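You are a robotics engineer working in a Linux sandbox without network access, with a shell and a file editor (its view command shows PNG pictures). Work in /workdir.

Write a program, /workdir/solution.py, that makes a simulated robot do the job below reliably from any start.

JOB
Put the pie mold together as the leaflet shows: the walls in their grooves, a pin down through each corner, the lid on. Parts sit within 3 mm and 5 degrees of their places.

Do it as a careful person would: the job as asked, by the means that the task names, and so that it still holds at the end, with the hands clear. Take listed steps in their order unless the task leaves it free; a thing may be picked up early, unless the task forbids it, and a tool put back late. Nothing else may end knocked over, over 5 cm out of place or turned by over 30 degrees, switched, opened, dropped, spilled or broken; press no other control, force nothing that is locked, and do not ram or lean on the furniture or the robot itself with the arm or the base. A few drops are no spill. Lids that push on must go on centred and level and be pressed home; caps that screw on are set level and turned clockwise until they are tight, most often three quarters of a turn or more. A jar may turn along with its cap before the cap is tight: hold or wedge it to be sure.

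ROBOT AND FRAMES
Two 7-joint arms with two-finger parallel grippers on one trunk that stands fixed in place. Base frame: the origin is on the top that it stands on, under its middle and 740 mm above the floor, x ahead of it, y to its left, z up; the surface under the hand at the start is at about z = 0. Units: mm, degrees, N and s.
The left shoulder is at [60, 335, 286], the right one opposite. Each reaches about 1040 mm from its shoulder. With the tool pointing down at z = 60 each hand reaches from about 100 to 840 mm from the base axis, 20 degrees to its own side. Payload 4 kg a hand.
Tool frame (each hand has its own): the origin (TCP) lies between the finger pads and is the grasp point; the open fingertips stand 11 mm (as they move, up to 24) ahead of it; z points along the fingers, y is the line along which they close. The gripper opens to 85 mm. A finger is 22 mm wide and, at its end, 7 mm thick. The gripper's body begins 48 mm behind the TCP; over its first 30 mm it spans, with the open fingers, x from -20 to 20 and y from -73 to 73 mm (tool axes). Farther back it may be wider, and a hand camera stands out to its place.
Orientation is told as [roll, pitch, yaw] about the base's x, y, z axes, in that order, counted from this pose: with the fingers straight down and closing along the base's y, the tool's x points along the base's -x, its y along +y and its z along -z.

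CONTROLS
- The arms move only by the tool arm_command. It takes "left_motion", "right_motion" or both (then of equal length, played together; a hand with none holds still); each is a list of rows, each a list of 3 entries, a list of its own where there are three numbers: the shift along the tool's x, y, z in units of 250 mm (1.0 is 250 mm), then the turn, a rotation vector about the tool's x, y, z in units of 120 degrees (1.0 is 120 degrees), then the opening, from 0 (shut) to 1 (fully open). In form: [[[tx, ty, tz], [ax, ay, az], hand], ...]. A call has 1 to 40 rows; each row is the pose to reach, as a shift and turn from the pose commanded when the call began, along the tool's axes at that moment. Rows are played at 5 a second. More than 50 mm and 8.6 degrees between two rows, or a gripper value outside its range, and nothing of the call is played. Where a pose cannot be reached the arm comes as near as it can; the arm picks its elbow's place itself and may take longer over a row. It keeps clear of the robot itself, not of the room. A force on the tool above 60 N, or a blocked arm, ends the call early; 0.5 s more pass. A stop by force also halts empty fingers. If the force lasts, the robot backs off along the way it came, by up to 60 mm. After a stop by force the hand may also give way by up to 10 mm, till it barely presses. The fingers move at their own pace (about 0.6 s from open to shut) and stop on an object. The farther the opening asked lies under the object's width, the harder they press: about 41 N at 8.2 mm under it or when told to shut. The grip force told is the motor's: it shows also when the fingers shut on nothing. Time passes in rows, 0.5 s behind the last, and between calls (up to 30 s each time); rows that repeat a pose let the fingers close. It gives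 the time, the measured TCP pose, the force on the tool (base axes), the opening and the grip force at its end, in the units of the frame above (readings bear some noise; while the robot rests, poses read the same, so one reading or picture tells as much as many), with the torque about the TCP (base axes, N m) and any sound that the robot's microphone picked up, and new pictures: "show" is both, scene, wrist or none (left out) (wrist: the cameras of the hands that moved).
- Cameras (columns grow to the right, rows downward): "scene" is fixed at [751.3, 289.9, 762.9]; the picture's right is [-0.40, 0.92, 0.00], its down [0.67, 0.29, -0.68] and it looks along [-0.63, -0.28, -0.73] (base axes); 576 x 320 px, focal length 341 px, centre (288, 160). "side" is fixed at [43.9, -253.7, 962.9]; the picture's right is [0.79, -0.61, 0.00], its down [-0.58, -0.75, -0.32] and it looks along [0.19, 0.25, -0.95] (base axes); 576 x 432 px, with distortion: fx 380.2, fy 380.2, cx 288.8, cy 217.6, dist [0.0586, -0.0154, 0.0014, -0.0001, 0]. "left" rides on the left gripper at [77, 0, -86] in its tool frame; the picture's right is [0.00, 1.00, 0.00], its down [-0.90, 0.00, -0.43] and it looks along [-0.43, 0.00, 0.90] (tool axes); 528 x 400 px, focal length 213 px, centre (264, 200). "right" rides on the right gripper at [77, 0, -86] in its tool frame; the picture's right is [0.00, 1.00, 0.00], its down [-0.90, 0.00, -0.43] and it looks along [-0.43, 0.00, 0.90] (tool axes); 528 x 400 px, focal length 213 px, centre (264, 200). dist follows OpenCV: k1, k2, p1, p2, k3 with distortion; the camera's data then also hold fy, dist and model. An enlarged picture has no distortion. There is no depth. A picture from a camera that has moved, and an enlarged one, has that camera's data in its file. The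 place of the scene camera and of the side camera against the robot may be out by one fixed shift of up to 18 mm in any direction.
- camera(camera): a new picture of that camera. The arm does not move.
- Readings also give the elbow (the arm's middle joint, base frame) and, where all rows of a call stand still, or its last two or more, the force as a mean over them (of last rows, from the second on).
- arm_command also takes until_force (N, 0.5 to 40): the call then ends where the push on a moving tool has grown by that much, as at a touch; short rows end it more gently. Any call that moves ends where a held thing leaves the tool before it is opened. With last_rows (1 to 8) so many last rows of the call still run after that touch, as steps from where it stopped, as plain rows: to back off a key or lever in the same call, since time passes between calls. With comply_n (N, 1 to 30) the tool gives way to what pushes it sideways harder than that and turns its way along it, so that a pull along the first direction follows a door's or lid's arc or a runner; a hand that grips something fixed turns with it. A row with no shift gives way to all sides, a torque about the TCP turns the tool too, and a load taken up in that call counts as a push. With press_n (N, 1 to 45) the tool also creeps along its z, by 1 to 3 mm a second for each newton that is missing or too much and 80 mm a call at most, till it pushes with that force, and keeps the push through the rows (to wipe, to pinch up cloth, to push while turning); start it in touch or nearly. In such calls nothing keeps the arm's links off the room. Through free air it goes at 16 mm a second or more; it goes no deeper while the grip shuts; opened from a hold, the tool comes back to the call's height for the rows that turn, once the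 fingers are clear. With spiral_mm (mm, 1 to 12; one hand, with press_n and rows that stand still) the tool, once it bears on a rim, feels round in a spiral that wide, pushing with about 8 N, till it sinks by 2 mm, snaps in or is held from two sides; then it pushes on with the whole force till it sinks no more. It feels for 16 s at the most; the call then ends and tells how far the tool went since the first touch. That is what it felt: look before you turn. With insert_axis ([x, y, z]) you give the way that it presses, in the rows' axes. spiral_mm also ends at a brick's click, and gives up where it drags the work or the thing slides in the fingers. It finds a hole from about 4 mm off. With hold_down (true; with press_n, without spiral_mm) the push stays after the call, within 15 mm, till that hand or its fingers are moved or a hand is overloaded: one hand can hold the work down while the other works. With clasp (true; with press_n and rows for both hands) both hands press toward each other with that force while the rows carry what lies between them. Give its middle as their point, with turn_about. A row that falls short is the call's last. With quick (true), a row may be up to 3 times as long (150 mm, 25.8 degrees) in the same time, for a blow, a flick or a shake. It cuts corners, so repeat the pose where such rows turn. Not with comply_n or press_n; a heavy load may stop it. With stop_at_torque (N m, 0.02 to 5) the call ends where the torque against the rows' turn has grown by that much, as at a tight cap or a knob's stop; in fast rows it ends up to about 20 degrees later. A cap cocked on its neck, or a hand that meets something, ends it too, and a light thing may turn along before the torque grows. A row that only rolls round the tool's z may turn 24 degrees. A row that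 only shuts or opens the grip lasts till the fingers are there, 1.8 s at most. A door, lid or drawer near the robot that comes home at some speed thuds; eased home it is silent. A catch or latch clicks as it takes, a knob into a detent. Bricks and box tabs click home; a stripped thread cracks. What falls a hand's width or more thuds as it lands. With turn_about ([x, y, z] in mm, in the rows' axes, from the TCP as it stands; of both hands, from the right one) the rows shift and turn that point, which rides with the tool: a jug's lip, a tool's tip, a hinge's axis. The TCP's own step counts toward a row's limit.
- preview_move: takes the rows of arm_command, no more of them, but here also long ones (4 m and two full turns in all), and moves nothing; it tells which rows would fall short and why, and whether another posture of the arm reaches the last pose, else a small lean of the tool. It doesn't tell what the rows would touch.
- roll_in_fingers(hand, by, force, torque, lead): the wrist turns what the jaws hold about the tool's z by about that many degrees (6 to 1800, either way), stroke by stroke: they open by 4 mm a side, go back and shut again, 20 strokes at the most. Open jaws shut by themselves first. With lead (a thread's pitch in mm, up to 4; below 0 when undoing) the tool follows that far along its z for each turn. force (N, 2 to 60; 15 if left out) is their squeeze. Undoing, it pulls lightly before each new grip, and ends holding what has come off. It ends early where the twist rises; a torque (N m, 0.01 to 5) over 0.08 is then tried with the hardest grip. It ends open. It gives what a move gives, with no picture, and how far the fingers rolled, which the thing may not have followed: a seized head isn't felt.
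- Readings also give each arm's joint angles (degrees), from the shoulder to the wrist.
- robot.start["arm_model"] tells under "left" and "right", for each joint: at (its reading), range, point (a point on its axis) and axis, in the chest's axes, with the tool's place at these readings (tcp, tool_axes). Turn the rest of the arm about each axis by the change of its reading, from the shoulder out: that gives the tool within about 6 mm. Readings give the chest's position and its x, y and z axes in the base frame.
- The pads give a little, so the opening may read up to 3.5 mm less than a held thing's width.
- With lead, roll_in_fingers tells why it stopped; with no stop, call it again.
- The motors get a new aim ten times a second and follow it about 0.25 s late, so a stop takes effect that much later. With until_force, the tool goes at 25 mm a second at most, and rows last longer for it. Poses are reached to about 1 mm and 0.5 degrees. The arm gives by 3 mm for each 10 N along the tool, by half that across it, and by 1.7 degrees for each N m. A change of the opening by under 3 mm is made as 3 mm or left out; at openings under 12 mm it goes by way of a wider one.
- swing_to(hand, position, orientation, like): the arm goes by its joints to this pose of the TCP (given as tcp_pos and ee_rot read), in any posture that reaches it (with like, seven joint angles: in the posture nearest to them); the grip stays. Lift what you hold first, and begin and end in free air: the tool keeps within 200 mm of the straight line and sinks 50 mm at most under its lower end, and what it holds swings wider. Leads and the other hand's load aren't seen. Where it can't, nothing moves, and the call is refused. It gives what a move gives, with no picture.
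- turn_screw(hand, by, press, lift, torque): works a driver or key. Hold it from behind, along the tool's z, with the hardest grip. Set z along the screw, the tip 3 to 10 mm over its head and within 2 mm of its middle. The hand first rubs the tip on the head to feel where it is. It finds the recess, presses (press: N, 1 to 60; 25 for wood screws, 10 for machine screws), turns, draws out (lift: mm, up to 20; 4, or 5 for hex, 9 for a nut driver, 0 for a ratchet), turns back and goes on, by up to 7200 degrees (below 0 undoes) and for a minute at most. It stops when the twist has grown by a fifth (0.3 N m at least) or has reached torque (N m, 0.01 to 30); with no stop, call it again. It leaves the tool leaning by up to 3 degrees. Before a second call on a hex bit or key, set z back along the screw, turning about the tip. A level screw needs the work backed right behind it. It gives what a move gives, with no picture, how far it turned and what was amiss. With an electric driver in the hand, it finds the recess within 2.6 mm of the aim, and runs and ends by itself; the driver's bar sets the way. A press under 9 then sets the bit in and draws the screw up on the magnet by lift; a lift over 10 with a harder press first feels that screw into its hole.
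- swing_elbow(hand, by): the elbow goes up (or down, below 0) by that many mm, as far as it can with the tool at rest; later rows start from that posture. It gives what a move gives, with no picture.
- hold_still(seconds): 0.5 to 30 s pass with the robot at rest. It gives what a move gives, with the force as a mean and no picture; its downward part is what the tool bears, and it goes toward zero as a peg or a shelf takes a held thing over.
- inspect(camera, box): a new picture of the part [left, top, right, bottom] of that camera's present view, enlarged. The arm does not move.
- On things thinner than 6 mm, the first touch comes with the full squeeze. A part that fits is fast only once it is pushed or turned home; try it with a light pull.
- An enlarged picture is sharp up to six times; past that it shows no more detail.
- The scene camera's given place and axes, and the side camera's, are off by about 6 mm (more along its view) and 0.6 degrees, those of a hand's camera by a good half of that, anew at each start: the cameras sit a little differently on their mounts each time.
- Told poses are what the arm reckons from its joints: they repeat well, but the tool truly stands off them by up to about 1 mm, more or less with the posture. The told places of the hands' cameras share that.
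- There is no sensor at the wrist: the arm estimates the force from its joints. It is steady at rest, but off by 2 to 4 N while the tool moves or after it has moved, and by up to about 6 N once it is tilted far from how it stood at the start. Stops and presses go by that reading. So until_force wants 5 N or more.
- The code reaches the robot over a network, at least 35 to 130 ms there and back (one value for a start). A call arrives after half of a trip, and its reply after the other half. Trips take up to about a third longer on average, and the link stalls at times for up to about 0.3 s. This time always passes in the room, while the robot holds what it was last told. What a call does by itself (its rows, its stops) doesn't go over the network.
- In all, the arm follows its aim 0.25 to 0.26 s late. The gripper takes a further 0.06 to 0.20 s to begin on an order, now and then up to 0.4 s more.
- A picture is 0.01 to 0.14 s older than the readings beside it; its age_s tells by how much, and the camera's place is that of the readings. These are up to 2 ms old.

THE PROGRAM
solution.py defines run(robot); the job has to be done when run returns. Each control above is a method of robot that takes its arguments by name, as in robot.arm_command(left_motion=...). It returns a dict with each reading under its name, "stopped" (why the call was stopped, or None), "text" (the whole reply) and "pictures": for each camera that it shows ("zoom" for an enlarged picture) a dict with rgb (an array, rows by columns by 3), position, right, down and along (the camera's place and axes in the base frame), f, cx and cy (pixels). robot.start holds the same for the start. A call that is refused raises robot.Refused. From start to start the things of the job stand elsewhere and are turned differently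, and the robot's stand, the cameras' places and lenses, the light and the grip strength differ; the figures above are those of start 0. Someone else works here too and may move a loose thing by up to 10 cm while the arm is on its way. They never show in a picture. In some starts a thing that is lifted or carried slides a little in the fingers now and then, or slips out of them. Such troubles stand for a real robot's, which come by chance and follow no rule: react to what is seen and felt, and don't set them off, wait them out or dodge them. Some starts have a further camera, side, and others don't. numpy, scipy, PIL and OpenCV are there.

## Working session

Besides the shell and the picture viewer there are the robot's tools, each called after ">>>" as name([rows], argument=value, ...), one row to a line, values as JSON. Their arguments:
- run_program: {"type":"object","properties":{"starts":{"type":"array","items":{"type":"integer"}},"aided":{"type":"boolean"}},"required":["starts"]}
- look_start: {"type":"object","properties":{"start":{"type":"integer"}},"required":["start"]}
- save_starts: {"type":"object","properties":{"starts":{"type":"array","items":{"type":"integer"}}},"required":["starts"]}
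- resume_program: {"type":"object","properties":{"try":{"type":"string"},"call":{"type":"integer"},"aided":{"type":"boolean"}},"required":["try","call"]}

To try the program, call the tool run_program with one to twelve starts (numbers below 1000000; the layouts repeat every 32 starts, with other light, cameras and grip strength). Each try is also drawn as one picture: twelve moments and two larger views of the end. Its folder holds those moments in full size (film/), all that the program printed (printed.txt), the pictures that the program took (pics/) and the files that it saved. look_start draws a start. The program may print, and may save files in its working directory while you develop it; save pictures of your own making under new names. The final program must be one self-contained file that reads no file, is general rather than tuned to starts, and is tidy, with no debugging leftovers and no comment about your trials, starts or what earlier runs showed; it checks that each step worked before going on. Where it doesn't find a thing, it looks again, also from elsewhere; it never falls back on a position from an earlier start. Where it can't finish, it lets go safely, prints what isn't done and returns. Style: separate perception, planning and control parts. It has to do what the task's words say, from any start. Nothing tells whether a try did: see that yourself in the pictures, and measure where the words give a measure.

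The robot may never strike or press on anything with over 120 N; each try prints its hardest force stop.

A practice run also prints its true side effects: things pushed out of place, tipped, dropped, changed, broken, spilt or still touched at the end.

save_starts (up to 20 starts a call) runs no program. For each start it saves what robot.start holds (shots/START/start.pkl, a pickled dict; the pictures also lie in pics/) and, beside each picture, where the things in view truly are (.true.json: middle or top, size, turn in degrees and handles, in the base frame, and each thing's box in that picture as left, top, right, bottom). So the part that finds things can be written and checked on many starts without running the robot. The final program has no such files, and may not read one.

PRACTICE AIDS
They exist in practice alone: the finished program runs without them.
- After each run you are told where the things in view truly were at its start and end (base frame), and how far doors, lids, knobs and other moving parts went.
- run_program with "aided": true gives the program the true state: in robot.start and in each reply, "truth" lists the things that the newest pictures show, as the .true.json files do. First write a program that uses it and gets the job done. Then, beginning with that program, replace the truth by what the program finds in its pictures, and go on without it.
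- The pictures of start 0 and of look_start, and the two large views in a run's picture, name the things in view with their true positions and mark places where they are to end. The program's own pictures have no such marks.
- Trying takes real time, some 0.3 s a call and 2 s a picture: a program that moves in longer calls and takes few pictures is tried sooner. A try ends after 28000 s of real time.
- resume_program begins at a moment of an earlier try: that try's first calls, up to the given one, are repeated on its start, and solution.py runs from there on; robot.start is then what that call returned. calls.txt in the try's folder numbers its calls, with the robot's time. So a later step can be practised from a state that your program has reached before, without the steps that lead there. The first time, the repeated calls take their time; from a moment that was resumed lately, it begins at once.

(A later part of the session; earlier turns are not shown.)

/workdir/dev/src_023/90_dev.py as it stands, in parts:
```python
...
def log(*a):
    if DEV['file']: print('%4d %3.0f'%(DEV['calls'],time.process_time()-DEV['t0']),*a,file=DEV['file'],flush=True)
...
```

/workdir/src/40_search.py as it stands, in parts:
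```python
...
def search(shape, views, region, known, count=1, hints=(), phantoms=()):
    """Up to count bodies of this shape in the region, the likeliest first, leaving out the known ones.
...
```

>>> run_program(starts=[41,47,56,50,33,40,43,45,48,49,52,53], aided=true)

```text
start 41: the program ran to its end; ended at 1144 s after 738 calls; force stops 0; side effects: none; picture: runs/024_start41/film.png
truly, at the start (base frame, mm): pie mold base middle [237.0, 83.0, 4.0], turned -120.0 degrees; long mold wall middle [295.0, 304.0, 41.0], turned 0.0 degrees; short mold wall middle [150.0, -183.0, 12.0], turned 132.0 degrees; long mold wall middle [353.0, 455.0, 10.0], turned -179.0 degrees; short mold wall middle [165.0, -279.0, 33.0], turned -62.0 degrees; corner pin middle [226.0, 241.0, 42.0], turned -90.0 degrees; corner pin middle [291.0, 241.0, 42.0], turned -90.0 degrees; corner pin middle [211.0, -79.0, 42.0], turned -90.0 degrees; corner pin middle [276.0, -79.0, 42.0], turned -90.0 degrees; pie mold lid middle [356.0, -185.0, 24.0], turned -96.0 degrees; leaflet middle [539.0, 114.0, 133.0], turned -83.0 degrees; mold parts board middle [295.0, 310.0, 17.0], turned -90.0 degrees; mold parts board middle [295.0, -150.0, 17.0], turned -90.0 degrees; chocolate cookie middle [844.0, 129.0, 119.0], turned -96.0 degrees; cherry cookie middle [850.0, 39.0, 119.0], turned -78.0 degrees
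truly, at the end (base frame, mm): pie mold base middle [237.0, 84.0, 4.0], turned -120.0 degrees; long mold wall middle [272.0, 63.0, 37.0], turned 59.0 degrees; short mold wall middle [195.0, 14.0, 37.0], turned -31.0 degrees; long mold wall middle [202.0, 104.0, 37.0], turned -121.0 degrees; short mold wall middle [278.0, 153.0, 37.0], turned 150.0 degrees; corner pin middle [242.0, 180.0, 54.0], turned 0.0 degrees; corner pin middle [319.0, 135.0, 54.0], turned -90.0 degrees; corner pin middle [155.0, 33.0, 54.0], turned -120.0 degrees; corner pin middle [232.0, -12.0, 54.0], turned -121.0 degrees; pie mold lid middle [238.0, 84.0, 79.0], turned -121.0 degrees; mold parts board middle [295.0, -150.0, 17.0], turned -90.0 degrees; leaflet middle [539.0, 114.0, 133.0], turned -83.0 degrees; mold parts board middle [295.0, 310.0, 17.0], turned -90.0 degrees
the pie mold is together

start 47: the program ran to its end; ended at 1116 s after 705 calls; force stops 0; side effects: none; picture: runs/024_start47/film.png
truly, at the start (base frame, mm): pie mold base middle [212.0, 137.0, 4.0], turned -83.0 degrees; long mold wall middle [245.0, 354.0, 41.0], turned 0.0 degrees; short mold wall middle [221.0, -242.0, 33.0], turned 26.0 degrees; long mold wall middle [245.0, 419.0, 41.0], turned 0.0 degrees; short mold wall middle [75.0, -238.0, 33.0], turned 24.0 degrees; corner pin middle [176.0, 291.0, 42.0], turned -90.0 degrees; corner pin middle [241.0, 291.0, 42.0], turned -90.0 degrees; corner pin middle [161.0, -29.0, 42.0], turned -90.0 degrees; corner pin middle [226.0, -29.0, 42.0], turned -90.0 degrees; pie mold lid middle [307.0, -105.0, 24.0], turned -90.0 degrees; leaflet middle [466.0, 33.0, 133.0], turned -89.0 degrees; mold parts board middle [245.0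, -100.0, 17.0], turned -90.0 degrees; chocolate cookie middle [794.0, 179.0, 119.0], turned -96.0 degrees; chip cookie middle [807.0, 0.0, 119.0], turned -83.0 degrees; sweet bun middle [822.0, 33.0, 284.0]; mold parts board middle [245.0, 360.0, 17.0], turned -90.0 degrees
truly, at the end (base frame, mm): pie mold base middle [212.0, 137.0, 4.0], turned -83.0 degrees; long mold wall middle [172.0, 131.0, 37.0], turned -83.0 degrees; short mold wall middle [222.0, 55.0, 37.0], turned 7.0 degrees; long mold wall middle [252.0, 142.0, 37.0], turned 97.0 degrees; short mold wall middle [202.0, 217.0, 37.0], turned -173.0 degrees; corner pin middle [178.0, 46.0, 54.0], turned -19.0 degrees; corner pin middle [246.0, 226.0, 54.0], turned -18.0 degrees; corner pin middle [267.0, 57.0, 54.0], turned -112.0 degrees; corner pin middle [157.0, 215.0, 54.0], turned -82.0 degrees; pie mold lid middle [212.0, 135.0, 79.0], turned -83.0 degrees; leaflet middle [466.0, 33.0, 133.0], turned -89.0 degrees; mold parts board middle [245.0, -100.0, 17.0], turned -90.0 degrees; mold parts board middle [245.0, 370.0, 17.0], turned -90.0 degrees
the pie mold is together

start 56: the program ran to its end; ended at 1322 s after 824 calls; force stops 0; side effects: none; picture: runs/024_start56/film.png
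truly, at the start (base frame, mm): pie mold base middle [254.0, 22.0, 4.0], turned -92.0 degrees; long mold wall middle [295.0, 254.0, 41.0], turned 0.0 degrees; short mold wall middle [245.0, -206.0, 41.0], turned 0.0 degrees; long mold wall middle [357.0, 373.0, 33.0], turned -7.0 degrees; short mold wall middle [143.0, -246.0, 7.0], turned -129.0 degrees; corner pin middle [226.0, 191.0, 42.0], turned -90.0 degrees; corner pin middle [291.0, 191.0, 42.0], turned -90.0 degrees; corner pin middle [211.0, -129.0, 42.0], turned -90.0 degrees; corner pin middle [276.0, -129.0, 42.0], turned -90.0 degrees; pie mold lid middle [357.0, -205.0, 24.0], turned -90.0 degrees; leaflet middle [548.0, 37.0, 133.0], turned -82.0 degrees; mold parts board middle [295.0, 260.0, 17.0], turned -90.0 degrees; mold parts board middle [295.0, -200.0, 17.0], turned -90.0 degrees; sweet bun middle [857.0, 59.0, 286.0]; chocolate cookie middle [844.0, 79.0, 119.0], turned -96.0 degrees
truly, at the end (base frame, mm): pie mold base middle [255.0, 22.0, 4.0], turned -92.0 degrees; long mold wall middle [295.0, 20.0, 37.0], turned 88.0 degrees; short mold wall middle [252.0, -59.0, 37.0], turned -2.0 degrees; long mold wall middle [213.0, 24.0, 37.0], turned -92.0 degrees; short mold wall middle [257.0, 103.0, 37.0], turned 178.0 degrees; corner pin middle [302.0, 105.0, 54.0], turned -62.0 degrees; corner pin middle [297.0, -65.0, 54.0], turned -152.0 degrees; corner pin middle [213.0, 109.0, 54.0], turned -62.0 degrees; corner pin middle [207.0, -62.0, 54.0], turned -151.0 degrees; pie mold lid middle [255.0, 22.0, 79.0], turned -92.0 degrees; mold parts board middle [294.0, -200.0, 17.0], turned -90.0 degrees; leaflet middle [548.0, 37.0, 133.0], turned -82.0 degrees; mold parts board middle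 [295.0, 260.0, 17.0], turned -90.0 degrees
setback: the fingers missed a short wall
the pie mold is together

start 50: the program ran to its end; ended at 1524 s after 1047 calls; force stops 0; side effects: none; picture: runs/024_start50/film.png
truly, at the start (base frame, mm): pie mold base middle [482.0, 58.0, 4.0], turned -170.0 degrees; long mold wall middle [582.0, 39.0, 33.0], turned -93.0 degrees; short mold wall middle [131.0, 173.0, 33.0], turned 152.0 degrees; long mold wall middle [801.0, -33.0, 41.0], turned -168.0 degrees; short mold wall middle [209.0, 58.0, 41.0], turned -90.0 degrees; corner pin middle [672.0, 106.0, 42.0], turned 179.0 degrees; corner pin middle [671.0, 41.0, 42.0], turned 179.0 degrees; corner pin middle [321.0, 89.0, 42.0], turned 180.0 degrees; corner pin middle [321.0, 24.0, 42.0], turned -180.0 degrees; pie mold lid middle [245.0, -57.0, 24.0], turned 180.0 degrees; leaflet middle [498.0, -246.0, 133.0], turned 172.0 degrees; mold parts board middle [250.0, 5.0, 17.0], turned 180.0 degrees
truly, at the end (base frame, mm): pie mold base middle [480.0, 58.0, 4.0], turned -170.0 degrees; long mold wall middle [473.0, 98.0, 37.0], turned -170.0 degrees; short mold wall middle [559.0, 71.0, 37.0], turned 99.0 degrees; long mold wall middle [486.0, 18.0, 37.0], turned 10.0 degrees; short mold wall middle [400.0, 45.0, 37.0], turned -81.0 degrees; corner pin middle [556.0, 117.0, 54.0], turned 129.0 degrees; corner pin middle [388.0, 88.0, 54.0], turned 129.0 degrees; corner pin middle [571.0, 28.0, 54.0], turned 130.0 degrees; corner pin middle [403.0, 1.0, 54.0], turned 160.0 degrees; pie mold lid middle [481.0, 57.0, 79.0], turned -171.0 degrees; mold parts board middle [250.0, 5.0, 17.0], turned 180.0 degrees; leaflet middle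 [498.0, -246.0, 133.0], turned 172.0 degrees; mold parts board middle [740.0, 35.0, 17.0], turned 179.0 degrees
setback: the right arm was stopped: stopped in row 15 (right hand): the held thing left the tool; the commanded pose is now the measured one
setback: the left arm was stopped: stopped in row 1 (left hand): the held thing left the tool; the commanded pose is now the measured one
setback: a long wall does not go in
the pie mold is together

start 33: the program ran to its end; ended at 1010 s after 703 calls; force stops 0; side effects: none; picture: runs/024_start33/film.png
truly, at the start (base frame, mm): pie mold base middle [186.0, 136.0, 4.0], turned -76.0 degrees; long mold wall middle [311.0, 279.0, 41.0], turned -110.0 degrees; short mold wall middle [226.0, -236.0, 33.0], turned -10.0 degrees; long mold wall middle [311.0, 471.0, 33.0], turned -8.0 degrees; short mold wall middle [88.0, -198.0, 33.0], turned 60.0 degrees; corner pin middle [176.0, 291.0, 42.0], turned -90.0 degrees; corner pin middle [241.0, 291.0, 42.0], turned -90.0 degrees; corner pin middle [161.0, -29.0, 42.0], turned -90.0 degrees; corner pin middle [226.0, -29.0, 42.0], turned -90.0 degrees; pie mold lid middle [302.0, -77.0, 24.0], turned -80.0 degrees; leaflet middle [492.0, 76.0, 133.0], turned -83.0 degrees; mold parts board middle [245.0, -100.0, 17.0], turned -90.0 degrees; sweet bun middle [807.0, 159.0, 286.0]; mold parts board middle [245.0, 360.0, 17.0], turned -90.0 degrees; chocolate cookie middle [794.0, 179.0, 119.0], turned -96.0 degrees; chip cookie middle [807.0, 0.0, 119.0], turned -83.0 degrees
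truly, at the end (base frame, mm): pie mold base middle [186.0, 136.0, 4.0], turned -76.0 degrees; long mold wall middle [225.0, 146.0, 37.0], turned 104.0 degrees; short mold wall middle [205.0, 58.0, 37.0], turned 15.0 degrees; long mold wall middle [146.0, 126.0, 37.0], turned -76.0 degrees; short mold wall middle [166.0, 215.0, 37.0], turned -166.0 degrees; corner pin middle [121.0, 208.0, 54.0], turned -76.0 degrees; corner pin middle [207.0, 229.0, 54.0], turned -76.0 degrees; corner pin middle [163.0, 43.0, 54.0], turned -74.0 degrees; corner pin middle [250.0, 65.0, 54.0], turned -76.0 degrees; pie mold lid middle [186.0, 136.0, 79.0], turned -76.0 degrees; mold parts board middle [245.0, -100.0, 17.0], turned -90.0 degrees; leaflet middle [492.0, 76.0, 133.0], turned -83.0 degrees; mold parts board middle [245.0, 360.0, 17.0], turned -90.0 degrees
the pie mold is together

start 40: the program ran to its end; ended at 1031 s after 698 calls; force stops 0; side effects: none; picture: runs/024_start40/film.png
truly, at the start (base frame, mm): pie mold base middle [256.0, 75.0, 4.0], turned -60.0 degrees; long mold wall middle [295.0, 304.0, 41.0], turned 0.0 degrees; short mold wall middle [104.0, -203.0, 33.0], turned 91.0 degrees; long mold wall middle [344.0, 399.0, 41.0], turned 8.0 degrees; short mold wall middle [236.0, -293.0, 7.0], turned -26.0 degrees; corner pin middle [226.0, 241.0, 42.0], turned -90.0 degrees; corner pin middle [291.0, 241.0, 42.0], turned -90.0 degrees; corner pin middle [211.0, -79.0, 42.0], turned -90.0 degrees; corner pin middle [276.0, -79.0, 42.0], turned -90.0 degrees; pie mold lid middle [357.0, -155.0, 24.0], turned -90.0 degrees; leaflet middle [542.0, 46.0, 133.0], turned -83.0 degrees; mold parts board middle [295.0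, -150.0, 17.0], turned -90.0 degrees; mold parts board middle [295.0, 310.0, 17.0], turned -90.0 degrees; chocolate cookie middle [844.0, 129.0, 119.0], turned -96.0 degrees; chip cookie middle [857.0, -50.0, 119.0], turned -83.0 degrees
truly, at the end (base frame, mm): pie mold base middle [256.0, 75.0, 4.0], turned -60.0 degrees; long mold wall middle [291.0, 96.0, 37.0], turned 120.0 degrees; short mold wall middle [215.0, 146.0, 37.0], turned -150.0 degrees; long mold wall middle [220.0, 55.0, 37.0], turned -60.0 degrees; short mold wall middle [297.0, 6.0, 37.0], turned 30.0 degrees; corner pin middle [175.0, 127.0, 54.0], turned -60.0 degrees; corner pin middle [338.0, 25.0, 54.0], turned -122.0 degrees; corner pin middle [252.0, 171.0, 54.0], turned 91.0 degrees; corner pin middle [260.0, -21.0, 54.0], turned -90.0 degrees; pie mold lid middle [257.0, 76.0, 79.0], turned -60.0 degrees; leaflet middle [542.0, 46.0, 133.0], turned -83.0 degrees; mold parts board middle [295.0, -150.0, 17.0], turned -90.0 degrees; mold parts board middle [295.0, 310.0, 17.0], turned -90.0 degrees
the pie mold is together

start 43: the program ran to its end; ended at 976 s after 671 calls; force stops 0; side effects: none; picture: runs/024_start43/film.png
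truly, at the start (base frame, mm): pie mold base middle [242.0, 78.0, 4.0], turned -88.0 degrees; long mold wall middle [262.0, 333.0, 41.0], turned -1.0 degrees; short mold wall middle [344.0, -291.0, 33.0], turned -33.0 degrees; long mold wall middle [331.0, 453.0, 40.0], turned 87.0 degrees; short mold wall middle [104.0, -231.0, 33.0], turned -161.0 degrees; corner pin middle [192.0, 271.0, 42.0], turned -91.0 degrees; corner pin middle [257.0, 270.0, 42.0], turned -91.0 degrees; corner pin middle [211.0, -79.0, 42.0], turned -90.0 degrees; corner pin middle [276.0, -79.0, 42.0], turned -90.0 degrees; pie mold lid middle [357.0, -155.0, 24.0], turned -90.0 degrees; leaflet middle [530.0, 25.0, 133.0], turned -86.0 degrees; mold parts board middle [295.0, -150.0, 17.0], turned -90.0 degrees; mold parts board middle [262.0, 339.0, 17.0], turned -91.0 degrees; chocolate cookie middle [844.0, 129.0, 119.0], turned -96.0 degrees; cherry cookie middle [850.0, 39.0, 119.0], turned -78.0 degrees
truly, at the end (base frame, mm): pie mold base middle [241.0, 78.0, 4.0], turned -88.0 degrees; long mold wall middle [200.0, 76.0, 37.0], turned -88.0 degrees; short mold wall middle [244.0, -3.0, 37.0], turned 2.0 degrees; long mold wall middle [282.0, 79.0, 37.0], turned 92.0 degrees; short mold wall middle [239.0, 159.0, 37.0], turned -178.0 degrees; corner pin middle [193.0, 161.0, 54.0], turned 31.0 degrees; corner pin middle [288.0, -6.0, 54.0], turned -120.0 degrees; corner pin middle [283.0, 164.0, 54.0], turned -88.0 degrees; corner pin middle [199.0, -9.0, 54.0], turned -118.0 degrees; pie mold lid middle [241.0, 78.0, 79.0], turned -88.0 degrees; mold parts board middle [295.0, -150.0, 17.0], turned -90.0 degrees; leaflet middle [530.0, 25.0, 133.0], turned -86.0 degrees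; mold parts board middle [262.0, 339.0, 17.0], turned -91.0 degrees
the pie mold is together

start 45: the program ran to its end; ended at 977 s after 673 calls; force stops 0; side effects: none; picture: runs/024_start45/film.png
truly, at the start (base frame, mm): pie mold base middle [209.0, 39.0, 4.0], turned -89.0 degrees; long mold wall middle [245.0, 254.0, 41.0], turned 0.0 degrees; short mold wall middle [63.0, -212.0, 33.0], turned -102.0 degrees; long mold wall middle [272.0, 396.0, 33.0], turned 13.0 degrees; short mold wall middle [228.0, -232.0, 41.0], turned -71.0 degrees; corner pin middle [176.0, 191.0, 42.0], turned -90.0 degrees; corner pin middle [241.0, 191.0, 42.0], turned -90.0 degrees; corner pin middle [161.0, -129.0, 42.0], turned -90.0 degrees; corner pin middle [226.0, -129.0, 42.0], turned -90.0 degrees; pie mold lid middle [307.0, -205.0, 24.0], turned -90.0 degrees; leaflet middle [490.0, 41.0, 133.0], turned -86.0 degrees; mold parts board middle [245.0, -200.0, 17.0], turned -90.0 degrees; mold parts board middle [245.0, 260.0, 17.0], turned -90.0 degrees; chocolate cookie middle [794.0, 79.0, 119.0], turned -96.0 degrees
truly, at the end (base frame, mm): pie mold base middle [209.0, 39.0, 4.0], turned -89.0 degrees; long mold wall middle [250.0, 40.0, 37.0], turned 91.0 degrees; short mold wall middle [208.0, 120.0, 37.0], turned -179.0 degrees; long mold wall middle [169.0, 39.0, 37.0], turned -89.0 degrees; short mold wall middle [211.0, -42.0, 37.0], turned 1.0 degrees; corner pin middle [164.0, 124.0, 54.0], turned -120.0 degrees; corner pin middle [252.0, 125.0, 54.0], turned -58.0 degrees; corner pin middle [167.0, -47.0, 54.0], turned -149.0 degrees; corner pin middle [256.0, -45.0, 54.0], turned -89.0 degrees; pie mold lid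 middle [209.0, 39.0, 79.0], turned -89.0 degrees; leaflet middle [490.0, 41.0, 133.0], turned -86.0 degrees; mold parts board middle [245.0, 260.0, 17.0], turned -90.0 degrees; mold parts board middle [245.0, -200.0, 17.0], turned -90.0 degrees
the pie mold is together

start 48: the program ran to its end; ended at 1010 s after 684 calls; force stops 0; side effects: none; picture: runs/024_start48/film.png
truly, at the start (base frame, mm): pie mold base middle [232.0, 76.0, 4.0], turned -92.0 degrees; long mold wall middle [295.0, 304.0, 41.0], turned 0.0 degrees; short mold wall middle [133.0, -225.0, 33.0], turned 117.0 degrees; long mold wall middle [295.0, 369.0, 41.0], turned 0.0 degrees; short mold wall middle [282.0, -289.0, 33.0], turned -91.0 degrees; corner pin middle [226.0, 241.0, 42.0], turned -90.0 degrees; corner pin middle [291.0, 241.0, 42.0], turned -90.0 degrees; corner pin middle [211.0, -79.0, 42.0], turned -90.0 degrees; corner pin middle [276.0, -79.0, 42.0], turned -90.0 degrees; pie mold lid middle [357.0, -155.0, 24.0], turned -90.0 degrees; leaflet middle [547.0, 40.0, 133.0], turned -90.0 degrees; mold parts board middle [295.0, 310.0, 17.0], turned -90.0 degrees; mold parts board middle [295.0, -150.0, 17.0], turned -90.0 degrees; sweet bun middle [857.0, 109.0, 286.0]; chocolate cookie middle [844.0, 129.0, 119.0], turned -96.0 degrees; cherry cookie middle [850.0, 39.0, 119.0], turned -78.0 degrees
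truly, at the end (base frame, mm): pie mold base middle [232.0, 76.0, 4.0], turned -92.0 degrees; long mold wall middle [273.0, 75.0, 37.0], turned 88.0 degrees; short mold wall middle [234.0, 157.0, 37.0], turned 179.0 degrees; long mold wall middle [192.0, 76.0, 37.0], turned -91.0 degrees; short mold wall middle [230.0, -5.0, 37.0], turned -2.0 degrees; corner pin middle [190.0, 162.0, 54.0], turned -92.0 degrees; corner pin middle [279.0, 160.0, 54.0], turned -92.0 degrees; corner pin middle [185.0, -8.0, 54.0], turned -151.0 degrees; corner pin middle [274.0, -11.0, 54.0], turned -93.0 degrees; pie mold lid middle [233.0, 77.0, 79.0], turned -92.0 degrees; mold parts board middle [295.0, -150.0, 17.0], turned -90.0 degrees; leaflet middle [547.0, 40.0, 133.0], turned -90.0 degrees; mold parts board middle [295.0, 310.0, 17.0], turned -90.0 degrees
the pie mold is together

start 49: the program ran to its end; ended at 1101 s after 732 calls; force stops 0; side effects: none; picture: runs/024_start49/film.png
truly, at the start (base frame, mm): pie mold base middle [265.0, 65.0, 4.0], turned -75.0 degrees; long mold wall middle [275.0, 292.0, 41.0], turned 179.0 degrees; short mold wall middle [149.0, -201.0, 10.0], turned -27.0 degrees; long mold wall middle [351.0, 461.0, 12.0], turned -42.0 degrees; short mold wall middle [193.0, -307.0, 7.0], turned -6.0 degrees; corner pin middle [226.0, 240.0, 42.0], turned -90.0 degrees; corner pin middle [291.0, 241.0, 42.0], turned -90.0 degrees; corner pin middle [211.0, -79.0, 42.0], turned -90.0 degrees; corner pin middle [276.0, -79.0, 42.0], turned -90.0 degrees; pie mold lid middle [347.0, -142.0, 24.0], turned 88.0 degrees; leaflet middle [548.0, 18.0, 133.0], turned -96.0 degrees; mold parts board middle [295.0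, 310.0, 17.0], turned -90.0 degrees; mold parts board middle [295.0, -150.0, 17.0], turned -90.0 degrees; sweet bun middle [857.0, 109.0, 286.0]; sweet bun middle [872.0, -17.0, 284.0]; chip cookie middle [857.0, -50.0, 119.0], turned -83.0 degrees
truly, at the end (base frame, mm): pie mold base middle [265.0, 65.0, 4.0], turned -75.0 degrees; long mold wall middle [304.0, 76.0, 37.0], turned 105.0 degrees; short mold wall middle [286.0, -13.0, 37.0], turned 15.0 degrees; long mold wall middle [226.0, 54.0, 37.0], turned -75.0 degrees; short mold wall middle [243.0, 143.0, 37.0], turned -164.0 degrees; corner pin middle [245.0, -29.0, 54.0], turned -74.0 degrees; corner pin middle [199.0, 134.0, 54.0], turned -104.0 degrees; corner pin middle [285.0, 160.0, 54.0], turned -44.0 degrees; corner pin middle [330.0, -5.0, 54.0], turned -77.0 degrees; pie mold lid middle [266.0, 66.0, 79.0], turned 105.0 degrees; mold parts board middle [295.0, -150.0, 17.0], turned -90.0 degrees; leaflet middle [548.0, 18.0, 133.0], turned -96.0 degrees; mold parts board middle [295.0, 310.0, 17.0], turned -90.0 degrees
the pie mold is together

start 52: the program ran to its end; ended at 963 s after 663 calls; force stops 0; side effects: none; picture: runs/024_start52/film.png
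truly, at the start (base frame, mm): pie mold base middle [252.0, 100.0, 4.0], turned -87.0 degrees; long mold wall middle [385.0, 249.0, 41.0], turned 89.0 degrees; short mold wall middle [195.0, -283.0, 33.0], turned 177.0 degrees; long mold wall middle [295.0, 369.0, 41.0], turned 0.0 degrees; short mold wall middle [113.0, -166.0, 33.0], turned 97.0 degrees; corner pin middle [226.0, 240.0, 42.0], turned -90.0 degrees; corner pin middle [291.0, 241.0, 42.0], turned -90.0 degrees; corner pin middle [211.0, -79.0, 42.0], turned -90.0 degrees; corner pin middle [276.0, -79.0, 42.0], turned -90.0 degrees; pie mold lid middle [357.0, -155.0, 24.0], turned -90.0 degrees; leaflet middle [528.0, 55.0, 133.0], turned -93.0 degrees; mold parts board middle [295.0, -150.0, 17.0], turned -90.0 degrees; mold parts board middle [295.0, 310.0, 17.0], turned -90.0 degrees; sweet bun middle [857.0, 109.0, 286.0]
truly, at the end (base frame, mm): pie mold base middle [252.0, 100.0, 4.0], turned -87.0 degrees; long mold wall middle [292.0, 101.0, 37.0], turned 93.0 degrees; short mold wall middle [248.0, 180.0, 37.0], turned -178.0 degrees; long mold wall middle [211.0, 97.0, 37.0], turned -88.0 degrees; short mold wall middle [255.0, 18.0, 37.0], turned 3.0 degrees; corner pin middle [203.0, 183.0, 54.0], turned -87.0 degrees; corner pin middle [292.0, 186.0, 54.0], turned -87.0 degrees; corner pin middle [211.0, 12.0, 54.0], turned -87.0 degrees; corner pin middle [300.0, 16.0, 54.0], turned -87.0 degrees; pie mold lid middle [253.0, 100.0, 79.0], turned -87.0 degrees; mold parts board middle [295.0, -150.0, 17.0], turned -90.0 degrees; leaflet middle [528.0, 55.0, 133.0], turned -93.0 degrees; mold parts board middle [295.0, 310.0, 17.0], turned -90.0 degrees
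the pie mold is together

start 53: the program ran to its end; ended at 1536 s after 1124 calls; force stops 0; side effects: none; picture: runs/024_start53/film.png
truly, at the start (base frame, mm): pie mold base middle [195.0, 76.0, 4.0], turned -93.0 degrees; long mold wall middle [245.0, 304.0, 41.0], turned 0.0 degrees; short mold wall middle [96.0, -165.0, 7.0], turned -119.0 degrees; long mold wall middle [245.0, 369.0, 41.0], turned 0.0 degrees; short mold wall middle [190.0, -286.0, 33.0], turned -33.0 degrees; corner pin middle [176.0, 241.0, 42.0], turned -90.0 degrees; corner pin middle [241.0, 241.0, 42.0], turned -90.0 degrees; corner pin middle [161.0, -79.0, 42.0], turned -90.0 degrees; corner pin middle [226.0, -79.0, 42.0], turned -90.0 degrees; pie mold lid middle [307.0, -155.0, 24.0], turned -90.0 degrees; leaflet middle [494.0, 73.0, 133.0], turned -85.0 degrees; sweet bun middle [807.0, 109.0, 286.0]; sweet bun middle [822.0, -17.0, 284.0]; chocolate cookie middle [794.0, 129.0, 119.0], turned -96.0 degrees; cherry cookie middle [800.0, 39.0, 119.0], turned -78.0 degrees; chip cookie middle [807.0, -50.0, 119.0], turned -83.0 degrees
truly, at the end (base frame, mm): pie mold base middle [195.0, 76.0, 4.0], turned -93.0 degrees; long mold wall middle [236.0, 74.0, 37.0], turned 87.0 degrees; short mold wall middle [200.0, 157.0, 37.0], turned 176.0 degrees; long mold wall middle [155.0, 79.0, 37.0], turned -94.0 degrees; short mold wall middle [190.0, -4.0, 37.0], turned -4.0 degrees; corner pin middle [245.0, 158.0, 54.0], turned -94.0 degrees; corner pin middle [156.0, 165.0, 54.0], turned -95.0 degrees; corner pin middle [161.0, -79.0, 42.0], turned -90.0 degrees; corner pin middle [235.0, -11.0, 54.0], turned -94.0 degrees; pie mold lid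 middle [307.0, -155.0, 24.0], turned -90.0 degrees; leaflet middle [494.0, 73.0, 133.0], turned -85.0 degrees; mold parts board middle [245.0, -150.0, 17.0], turned -90.0 degrees; mold parts board middle [245.0, 310.0, 17.0], turned -90.0 degrees
truly, parts that move: brown carton front top flap turns from 90 (shut) to 0 (open) degrees: 0 at the start, 0 to 0 on the way, 0 at the end; brown carton left top flap turns from 90 (shut) to 0 (open) degrees: 0 at the start, 0 to 0 on the way, 0 at the end; brown carton left wall turns from 90 (shut) to 0 (open) degrees: 2 at the start, 2 to 2 on the way, 2 at the end
setback: no corner pin is in reach
setback: no corner pin is in reach
setback: no corner pin is in reach
setback: no corner pin is in reach
setback: no corner pin is in reach
setback: no corner pin is in reach
setback: no corner pin is in reach
setback: no corner pin is in reach
setback: no corner pin is in reach
setback: no corner pin is in reach
not in place: corner pin, lid
```

```bash
cd /workdir && W=330 dev/L 53 | grep -E "find \['pin|find \[\]|SETBACK|fit " | head -24; ls runs/024_start53/*survey*
```

```text
60 find ['pin 0.78 [241. 242.4 42.] yaw=-0.0 lean=0.3 <[0. 1.4 0.] 0 t2>', 'pin 0.71 [174.9 241.3 42.2] yaw=-0.6 lean=3.6 <[-1.1 0.3 0.2] 0 t2>', 'pin 0.70 [226.2 -78.6 42.1] yaw=-0.1 lean=1.4 <[0.2 0.4 0.1] 0 t2>', 'pin 0.67 [832.1 -48.5 58.9] yaw=0.2 lean=1.9 <[606.1 30.5 16.9] 0 t2>']
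60 fit long 0.56 [245. 304.8 40.7] yaw=179.9 lean=0.7 <[-0. 0.8 -0.3] -0 t0> right 3.3
129 fit long 0.51 [244.5 369.7 39.1] yaw=-180.0 lean=0.1 <[-0.5 0.7 -1.9] 0 t0> left 3.6
199 fit short 0.50 [189. -285.8 33.6] yaw=147.3 lean=1.1 <[-1. 0.2 0.6] 0 t0> left 2.5
287 fit short 0.58 [94.9 -164.9 7.] yaw=60.6 lean=79.7 <[-1.1 0.1 0.] -0 t80> left 3.5
392 fit pin 0.70 [226.2 -78.6 42.1] yaw=-0.1 lean=1.4 <[0.2 0.4 0.1] 0 t2> right 4.6
449 fit pin 0.78 [241. 242.4 42.] yaw=-0.0 lean=0.3 <[0. 1.4 0.] 0 t2> right 4.7
510 fit pin 0.71 [174.9 241.3 42.2] yaw=-0.6 lean=3.6 <[-1.1 1.3 0.2] 0 t2> right 5.1
565 SETBACK no corner pin is in reach
627 find ['pin 0.67 [832.5 -49.8 56.7] yaw=0.1 lean=3.6 <[597.5 -38.8 2.7] 0 t0>']
627 SETBACK no corner pin is in reach
689 find ['pin 0.67 [829. -47.1 57.7] yaw=0.0 lean=1.7 <[594. -36.1 3.7] 0 t0>']
689 SETBACK no corner pin is in reach
751 find ['pin 0.67 [831. -48.8 58.1] yaw=0.1 lean=0.5 <[596. -37.8 4.1] 0 t0>']
751 SETBACK no corner pin is in reach
813 find ['pin 0.67 [829.8 -50.3 56.9] yaw=0.2 lean=5.5 <[594.8 -39.3 2.9] 0 t0>']
813 SETBACK no corner pin is in reach
875 find ['pin 0.67 [828.9 -49.2 57.] yaw=0.1 lean=4.7 <[593.9 -38.2 3.] 0 t0>']
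875 SETBACK no corner pin is in reach
937 find ['pin 0.67 [832.2 -48.3 55.7] yaw=0.0 lean=1.7 <[597.2 -37.3 1.7] 0 t0>']
937 SETBACK no corner pin is in reach
999 find ['pin 0.67 [830.3 -48.2 58.3] yaw=0.1 lean=4.0 <[595.3 -37.2 4.3] 0 t0>']
999 SETBACK no corner pin is in reach
1061 find ['pin 0.67 [829.5 -47.1 57.8] yaw=0.0 lean=0.3 <[594.5 -36.1 3.8] 0 t0>']
runs/024_start53/001_survey.pkl
runs/024_start53/052_survey.pkl
runs/024_start53/054_survey.pkl
runs/024_start53/056_survey.pkl
runs/024_start53/058_survey.pkl
runs/024_start53/060_survey.pkl
runs/024_start53/062_survey.pkl
runs/024_start53/064_survey.pkl
runs/024_start53/066_survey.pkl
runs/024_start53/068_survey.pkl
```

```bash
cd /workdir && W=200 dev/L 56 | grep -vE "sits|mounts|mold 0|rel |find \['(lid|pin)" | awk '$1>=280 && $1<=480'; echo; W=200 dev/L 50 | grep -vE "sits|mounts|mold 0|find \['(lid|pin)" | awk '$1>=75 && $1<=480'
```

```text
289 fit short 0.56 [142.5 -245.5 7.] yaw=51.0 lean=79.5 <[-0.5 0.5 0.] -0 t80> left 16.8
297 refresh short 0.60 [142.7 -245.7 7.2] yaw=50.9 lean=79.9 <[-0.3 0.3 0.2] -0 t80>
303 hover short 0.59 [142.7 -245.9 6.7] yaw=50.8 lean=79.1 <[-0.3 0.1 -0.3] -0 t80>
303 final short 0.63 [142.7 -245.7 7.2] yaw=50.8 lean=79.9 <[-0.3 0.3 0.2] -0 t80>
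311 feel False [5.2 -3.9 6.2] [2.9 -3.2 9.9]
313 grip left 4.4 [-0.9 0.4 5.6]
314 SETBACK the fingers missed a short wall
371 search mold [(np.float64(0.6296187529217759), array([254. , 22.23, 35.37]))]
379 find ['short 0.59 [118.8 -226.6 7.3] yaw=51.2 lean=80.1 <[-0.2 0.4 0.3] 0 t80>']
379 fit short 0.59 [118.8 -226.6 7.3] yaw=51.2 lean=80.1 <[-0.2 0.4 0.3] 0 t80> left 17.3
387 refresh short 0.59 [118.8 -226.5 7.1] yaw=50.8 lean=80.1 <[-0.2 0.5 0.1] -0 t80>
393 hover short 0.63 [118.3 -227.1 6.4] yaw=50.9 lean=79.2 <[-0.7 -0.1 -0.6] -0 t80>
393 final short 0.61 [118.8 -226.7 7.3] yaw=50.9 lean=80.0 <[-0.2 0.3 0.3] -0 t80>
396 feel False [1.4 -1.4 2.8] [0.6 -0.1 4.4]
398 grip left 66.0 [-2.3 0. 0.]
399 set down at [97. 90. 14.] -90.00000000000003
404 load short 0.39 [130.8 90.6 117.9] yaw=-90.0 lean=90.3 <[-0.2 -0.4 0.9] 0 t90> [0.3 -0.1 2.8 0. -0.1 -0.]
406 feel False [0.2 -0.4 -0.2] [-0.7 1.5 -1.9]
408 feel True [0.1 -0.6 5.1] [-1. 0.6 -0.4]
411 fit short 0.00 [130. 89.4 9.6] yaw=-90.0 lean=90.1 <[2. -0.6 2.6] 0 t80> right 3.9
423 refresh short 0.69 [127.7 89.5 7.3] yaw=-89.8 lean=79.4 <[-0.3 -0.5 0.3] 0 t80>
428 hover short 0.64 [128. 89.6 6.2] yaw=-89.8 lean=78.7 <[0. -0.4 -0.8] 0 t80>
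428 final short 0.70 [127.9 89.5 7.1] yaw=-89.8 lean=79.1 <[-0.1 -0.5 0.1] 0 t80>
432 feel False [0. -0.1 0.6] [1.5 -0.1 0.2]
434 grip right 75.9 [1.1 0. -0.3]
439 load short 0.50 [340. 26.5 210.9] yaw=-0.2 lean=44.9 <[-0. -0.5 0.9] 1 t45> [0.4 0.1 0.9 -0. 0.1 0.1]
445 taker sees short 0.60 [340.2 27.1 211.1] yaw=-0.6 lean=45.3 <[0.2 0.1 1.1] 0 t45> [-0. 0.5 0.3 -0.3 0.1 -0.4]
450 feel False [-0.2 -0.3 -0.2] [-1.3 0.4 -0.9]
452 grip left 2.9 [-1.8 0.5 -1.2]
461 load short 0.54 [257.2 119.3 132.5] yaw=-1.8 lean=1.2 <[0.2 0.3 0.5] 0 t1> [0.1 0.1 0.2 0.1 0.1 0.1]
466 feel False [-0.5 0.3 0.5] [-2.2 0.8 0.4]
469 load short 0.53 [256.9 119.2 95.1] yaw=-1.6 lean=0.6 <[-0.1 0.2 1.1] 0 t1> [0. 0.1 0.4 0.1 0.1 0.]
474 feel False [-0.2 0.1 0.4] [-1.3 0.5 -1.3]
477 load short 0.53 [256.5 119.5 70.1] yaw=-1.7 lean=0.2 <[-0.5 0.5 0.1] 0 t0> [-0. 0.1 0.5 0.1 0. 0.1]

86 search mold [(np.float64(0.596820619013492), array([483.07, 58.87, 3.97]))]
86 find ['long 0.59 [583.3 39.6 33.7] yaw=86.8 lean=0.3 <[1.3 0.6 0.7] -0 t0>', 'long 0.56 [801.5 -32.7 42.5] yaw=11.9 lean=0.5 <[0.5 0.3 1.5] -0 t0>']
86 find ['short 0.58 [131.3 173. 31.2] yaw=-28.5 lean=1.1 <[0.3 0. -1.8] -0 t0>', 'short 0.57 [209.9 57.2 40.2] yaw=90.2 lean=0.3 <[0.9 -0.8 -0.8] 0 t0>']
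86 fit long 0.59 [583.3 39.6 33.7] yaw=86.8 lean=0.3 <[1.3 0.6 0.7] -0 t0> right 1.6
95 refresh long 0.69 [582.5 39.8 34.6] yaw=87.1 lean=0.1 <[0.5 0.8 1.6] 0 t0>
99 hover long 0.65 [583. 39.7 34.2] yaw=87.0 lean=0.6 <[1. 0.7 1.2] -0 t0>
99 final long 0.67 [582.7 39.6 34.4] yaw=87.0 lean=0.1 <[0.7 0.6 1.4] 0 t0>
104 feel False [0.1 0.3 -0.8] [1.5 1.2 -0.9]
106 grip right 2.9 [1.8 1.4 -0.4]
112 load long 0.57 [478.8 87.5 112.2] yaw=9.8 lean=1.2 <[0.8 0.5 1.2] -0 t1> [1.1 0.2 20.3 -0.3 0.7 -0.]
112 rel [1.36 -11.44 74.28 -0.58 -1. 0.24]
113 set down at [490. -54. 0.] 0.0
117 load long 0.51 [489.5 -49.8 140.6] yaw=-0.1 lean=0.3 <[0.5 -0.8 1.6] -0 t1> [1. 0.1 20.3 -0.2 0.7 0.]
119 feel False [0.2 0. -0.] [1.5 1.7 -2.1]
121 feel True [0.3 0.5 6.5] [1.6 0.6 -1.6]
124 fit long 0.00 [490.2 -49.4 34.3] yaw=-0.0 lean=0.1 <[0.2 0.6 1.3] -0 t0> right 2.2
134 refresh long 0.61 [490.3 -49.7 32.9] yaw=-0.0 lean=0.2 <[0.3 0.3 -0.1] -0 t0>
138 hover long 0.61 [490.4 -50.4 34.1] yaw=-0.1 lean=0.5 <[0.4 -0.4 1.1] -0 t0>
138 final long 0.63 [490. -50.2 32.8] yaw=-0.1 lean=0.7 <[0. -0.2 -0.2] -0 t0>
144 feel False [-0.3 -0.7 -0.1] [2. 1.1 -1.6]
146 grip right 2.9 [2.8 1.5 -0.9]
152 load long 0.52 [477.6 86.2 133.9] yaw=9.4 lean=0.3 <[0.6 0.2 -0.1] 0 t0> [0.1 0.1 -0.5 0. 0.3 -0.]
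152 rel [-1.15 -12.23 95.67 -0.17 -0.38 -0.17]
157 feel False [-0. -0.3 -0.3] [0.8 1.9 -2.]
160 load long 0.57 [479.3 86.2 61.4] yaw=9.8 lean=0.5 <[1.3 0.2 3.4] -0 t0> [0.6 0.2 -3.3 -0.1 -0. 0.]
160 rel [1.22 -12.7 23.4 -0.46 0.32 0.14]
166 feel True [0.5 0.5 14.] [1.7 0.5 -0.9]
166 rim: pitch 0.1 rise -2.0
174 load long 0.55 [475.7 98.3 45.] yaw=9.9 lean=0.3 <[0.7 0.3 1.] -0 t0> [0.4 0.2 -1.4 -0.1 -0. -0.1]
174 rel [-0.04 -0.05 6.88 0.22 -0.21 0.26]
179 feel False [0.5 0.1 3.6] [-0.8 0.6 3.6]
179 left 0.1
192 fit long 0.56 [801.5 -32.7 42.5] yaw=11.9 lean=0.5 <[0.5 0.3 1.5] -0 t0> right 4.6
200 refresh long 0.70 [802. -33.4 43.] yaw=11.8 lean=0.5 <[1. -0.4 2.] -0 t0>
204 hover long 0.61 [801.6 -32.9 43.7] yaw=11.9 lean=0.7 <[0.6 0.1 2.7] -0 t0>
204 final long 0.67 [801.9 -33.2 43.] yaw=11.8 lean=0.5 <[0.9 -0.2 2.] -0 t0>
209 feel False [-0.3 0.4 -0.1] [1. 2.2 -1.2]
211 grip right 2.9 [1. 1.6 -0.6]
271 search mold [(np.float64(0.5745999054131411), array([482.38, 59.68, 35.8]))]
280 find ['long 0.57 [509.2 23.1 41.7] yaw=179.6 lean=0.5 <[1.2 0.1 0.7] -0 t0>']
280 find ['short 0.57 [209.5 57.5 39.9] yaw=90.2 lean=0.3 <[0.5 -0.5 -1.1] 0 t0>', 'short 0.53 [130.7 173.3 30.4] yaw=-28.5 lean=1.1 <[-0.3 0.3 -2.6] -1 t0>']
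280 fit long 0.57 [509.2 23.1 41.7] yaw=179.6 lean=0.5 <[1.2 0.1 0.7] -0 t0> left 1.3
290 refresh long 0.65 [509.7 23. 40.] yaw=179.5 lean=0.2 <[1.7 0. -1.] -0 t0>
294 hover long 0.65 [509.3 23.6 40.6] yaw=179.4 lean=0.5 <[1.3 0.6 -0.4] -1 t0>
294 final long 0.65 [509.6 23.3 39.9] yaw=179.5 lean=0.1 <[1.6 0.3 -1.1] -1 t0>
297 feel False [0.2 0.4 -0.] [-1.6 0.8 0.7]
299 grip left 2.9 [-1.4 0.6 0.9]
305 load long 0.58 [486.7 29.4 132.1] yaw=-170.7 lean=0.3 <[0.7 0.4 -0.9] 0 t0> [-0.7 0. 0.3 0.1 -0. 0.1]
305 rel [-1.45 11.01 95.52 -0.33 0.06 0.06]
365 search mold [(np.float64(0.5422374681966434), array([482.43, 59.58, 34.94]))]
375 find ['long 0.54 [486.7 28.3 43.5] yaw=-170.6 lean=0.8 <[-0.3 -0.7 2.5] 0 t0>']
375 find ['short 0.60 [210. 57.3 39.7] yaw=90.1 lean=0.2 <[1. -0.7 -1.3] 0 t0>', 'short 0.56 [131.1 173.3 30.3] yaw=-28.3 lean=0.9 <[0.1 0.3 -2.7] -0 t0>']
375 fit long 0.54 [486.7 28.3 43.5] yaw=-170.6 lean=0.8 <[-0.3 -0.7 2.5] 0 t0> left 1.8
383 refresh long 0.68 [487.8 28.5 41.2] yaw=-170.8 lean=0.4 <[0.8 -0.5 0.2] 0 t0>
387 hover long 0.60 [487.2 28.5 41.] yaw=-170.8 lean=0.6 <[0.2 -0.5 -0.] 0 t0>
387 final long 0.65 [487.7 28.5 41.1] yaw=-170.8 lean=0.3 <[0.7 -0.5 0.1] 0 t0>
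393 feel False [0.2 0.6 0.4] [0.5 -0.3 1.7]
395 grip left 2.9 [0.6 -0.5 1.9]
401 load long 0.57 [487.6 29.7 133.3] yaw=-170.4 lean=0.4 <[0.6 0.7 0.3] -0 t0> [0.9 0. 0.3 -0.3 0.1 0.]
401 rel [-0.39 11.42 96.82 -0.2 0.16 -0.1]
406 feel False [0.4 0.1 -0.2] [-0.1 1.3 -1.3]
409 load long 0.61 [487.7 30.3 51.6] yaw=-170.5 lean=1.8 <[-0.3 -0.7 -4.4] -0 t0> [0.9 -0.2 5.4 0.5 1.9 0.]
409 rel [-0.4 11.61 14.55 -0.46 1.55 0.05]
414 feel False [-0.1 0.1 6.6] [-2.1 1.7 11.8]
414 rim: pitch 0.3 rise 5.4
415 feel False [-0.4 -0.2 -5.9] [-0.9 -0.7 -1.4]
421 load long 0.56 [487.6 30.1 133.1] yaw=-170.5 lean=0.5 <[0.6 0.1 -4.9] -0 t1> [0.8 -0.2 5.3 0.5 2.2 0.1]
421 rel [-0.08 12.18 96.5 -0.23 0.28 -0.07]
426 feel False [0.1 0.1 0.1] [0.1 -0.2 -1.5]
429 load long 0.59 [487.7 30.4 57.2] yaw=-170.5 lean=0.5 <[-0.3 -0.6 -4.8] 0 t1> [0.8 -0.2 5.1 0.5 2.5 0.]
429 rel [0.58 12.06 20.52 0.41 -0.03 -0.11]
434 feel False [0.8 0.3 7.2] [-1. 2.1 10.7]
434 rim: pitch -0.0 rise 4.8
435 feel False [-1.2 0.4 -6.3] [0. -0.5 -1.9]
436 SETBACK a long wall does not go in
```

```bash
cd /workdir && cat > dev/slid.py <<'E'
import re,glob,sys,numpy as np
for f in sorted(glob.glob('/workdir/runs/02[1-9]*/log.txt')):
    L=open(f).read().split('\n');last=None
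    for i,l in enumerate(L):
        if ' grip ' in l: last=0
        m=re.search(r' load (long|short|lid|pin) ([\d.]+) .*<\[([^\]]*)\].*> \[([^\]]*)\]',l)
        if not m: continue
        err=[float(x) for x in m[3].split()];tw=[float(x) for x in m[4].split()]
        if 'load held' in L[i-1] and last is not None and (abs(tw[2]-last)>2.4 or abs(err[2])>3):
            h=L[i-1].split('held')[1].split()[0]
            print(f.split('/')[3],l.split()[0],m[1],'held',h,'chosen',m[2],'slide %.1f -> %.1f'%(last,tw[2]),'true %.1f'%(tw[2]+err[2]),'pitch',tw[4])
        last=tw[2]
E
python dev/slid.py | grep -v 023_start31
```

```text
021_start12 153 long held 0.45 chosen 0.45 slide 0.0 -> 6.9 true 6.2 pitch -0.3
021_start2 645 lid held 0.23 chosen 0.55 slide -1.4 -> 2.8 true 2.6 pitch 0.4
021_start3 645 short held 0.46 chosen 0.47 slide 0.0 -> 4.0 true -0.9 pitch -0.4
021_start3 653 short held 0.41 chosen 0.42 slide 4.0 -> 3.5 true -0.6 pitch -2.2
021_start3 661 short held 0.38 chosen 0.40 slide 3.5 -> 1.0 true -0.4 pitch 0.3
021_start4 155 long held 0.53 chosen 0.54 slide -2.3 -> -6.1 true -1.0 pitch -1.5
021_start5 126 long held 0.54 chosen 0.56 slide 3.5 -> 6.8 true 6.4 pitch 0.1
021_start5 222 long held 0.49 chosen 0.49 slide 0.0 -> -0.5 true 3.9 pitch -0.3
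021_start5 230 long held 0.52 chosen 0.52 slide -0.5 -> -0.6 true 3.9 pitch -0.1
023_start18 137 long held 0.55 chosen 0.57 slide 2.1 -> -1.3 true 0.1 pitch 0.9
023_start19 150 long held 0.41 chosen 0.41 slide 0.0 -> 5.8 true 5.9 pitch 0.4
023_start24 321 short held 0.52 chosen 0.54 slide 0.0 -> 4.2 true 5.0 pitch -0.9
023_start28 369 short held 0.44 chosen 0.44 slide 0.0 -> 5.8 true 6.1 pitch -0.2
023_start9 180 long held 0.52 chosen 0.52 slide 0.0 -> 3.0 true 0.2 pitch 1.4
023_start9 246 short held 0.42 chosen 0.42 slide 0.0 -> 5.6 true 6.5 pitch -0.2
024_start41 243 short held 0.48 chosen 0.48 slide 0.0 -> 5.8 true 5.9 pitch 0.1
024_start48 318 short held 0.52 chosen 0.58 slide 0.0 -> 5.3 true 6.0 pitch -0.3
024_start49 159 long held 0.41 chosen 0.41 slide 0.0 -> 6.9 true 7.8 pitch 0.6
024_start50 112 long held 0.38 chosen 0.57 slide 0.0 -> 20.3 true 21.5 pitch 0.7
024_start50 160 long held 0.54 chosen 0.57 slide -0.5 -> -3.3 true 0.1 pitch -0.0
024_start50 409 long held 0.58 chosen 0.61 slide 0.3 -> 5.4 true 1.0 pitch 1.9
024_start50 421 long held 0.56 chosen 0.56 slide 5.4 -> 5.3 true 0.4 pitch 2.2
024_start50 429 long held 0.59 chosen 0.59 slide 5.3 -> 5.1 true 0.3 pitch 2.5
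024_start50 507 long held 0.44 chosen 0.56 slide 5.1 -> 17.4 true 17.2 pitch 2.5
024_start52 166 long held 0.55 chosen 0.56 slide 0.1 -> -3.2 true 1.0 pitch -1.4
024_start53 88 long held 0.53 chosen 0.55 slide 0.0 -> 2.9 true 0.7 pitch 1.4
024_start53 158 long held 0.47 chosen 0.58 slide 0.0 -> 5.3 true 6.1 pitch -0.8
024_start56 84 long held 0.53 chosen 0.54 slide 0.0 -> 3.1 true 1.0 pitch 1.9
024_start56 92 long held 0.54 chosen 0.57 slide 3.1 -> -1.8 true 0.9 pitch 0.4
024_start56 404 short held 0.39 chosen 0.39 slide 0.0 -> 2.8 true 3.7 pitch -0.1
```

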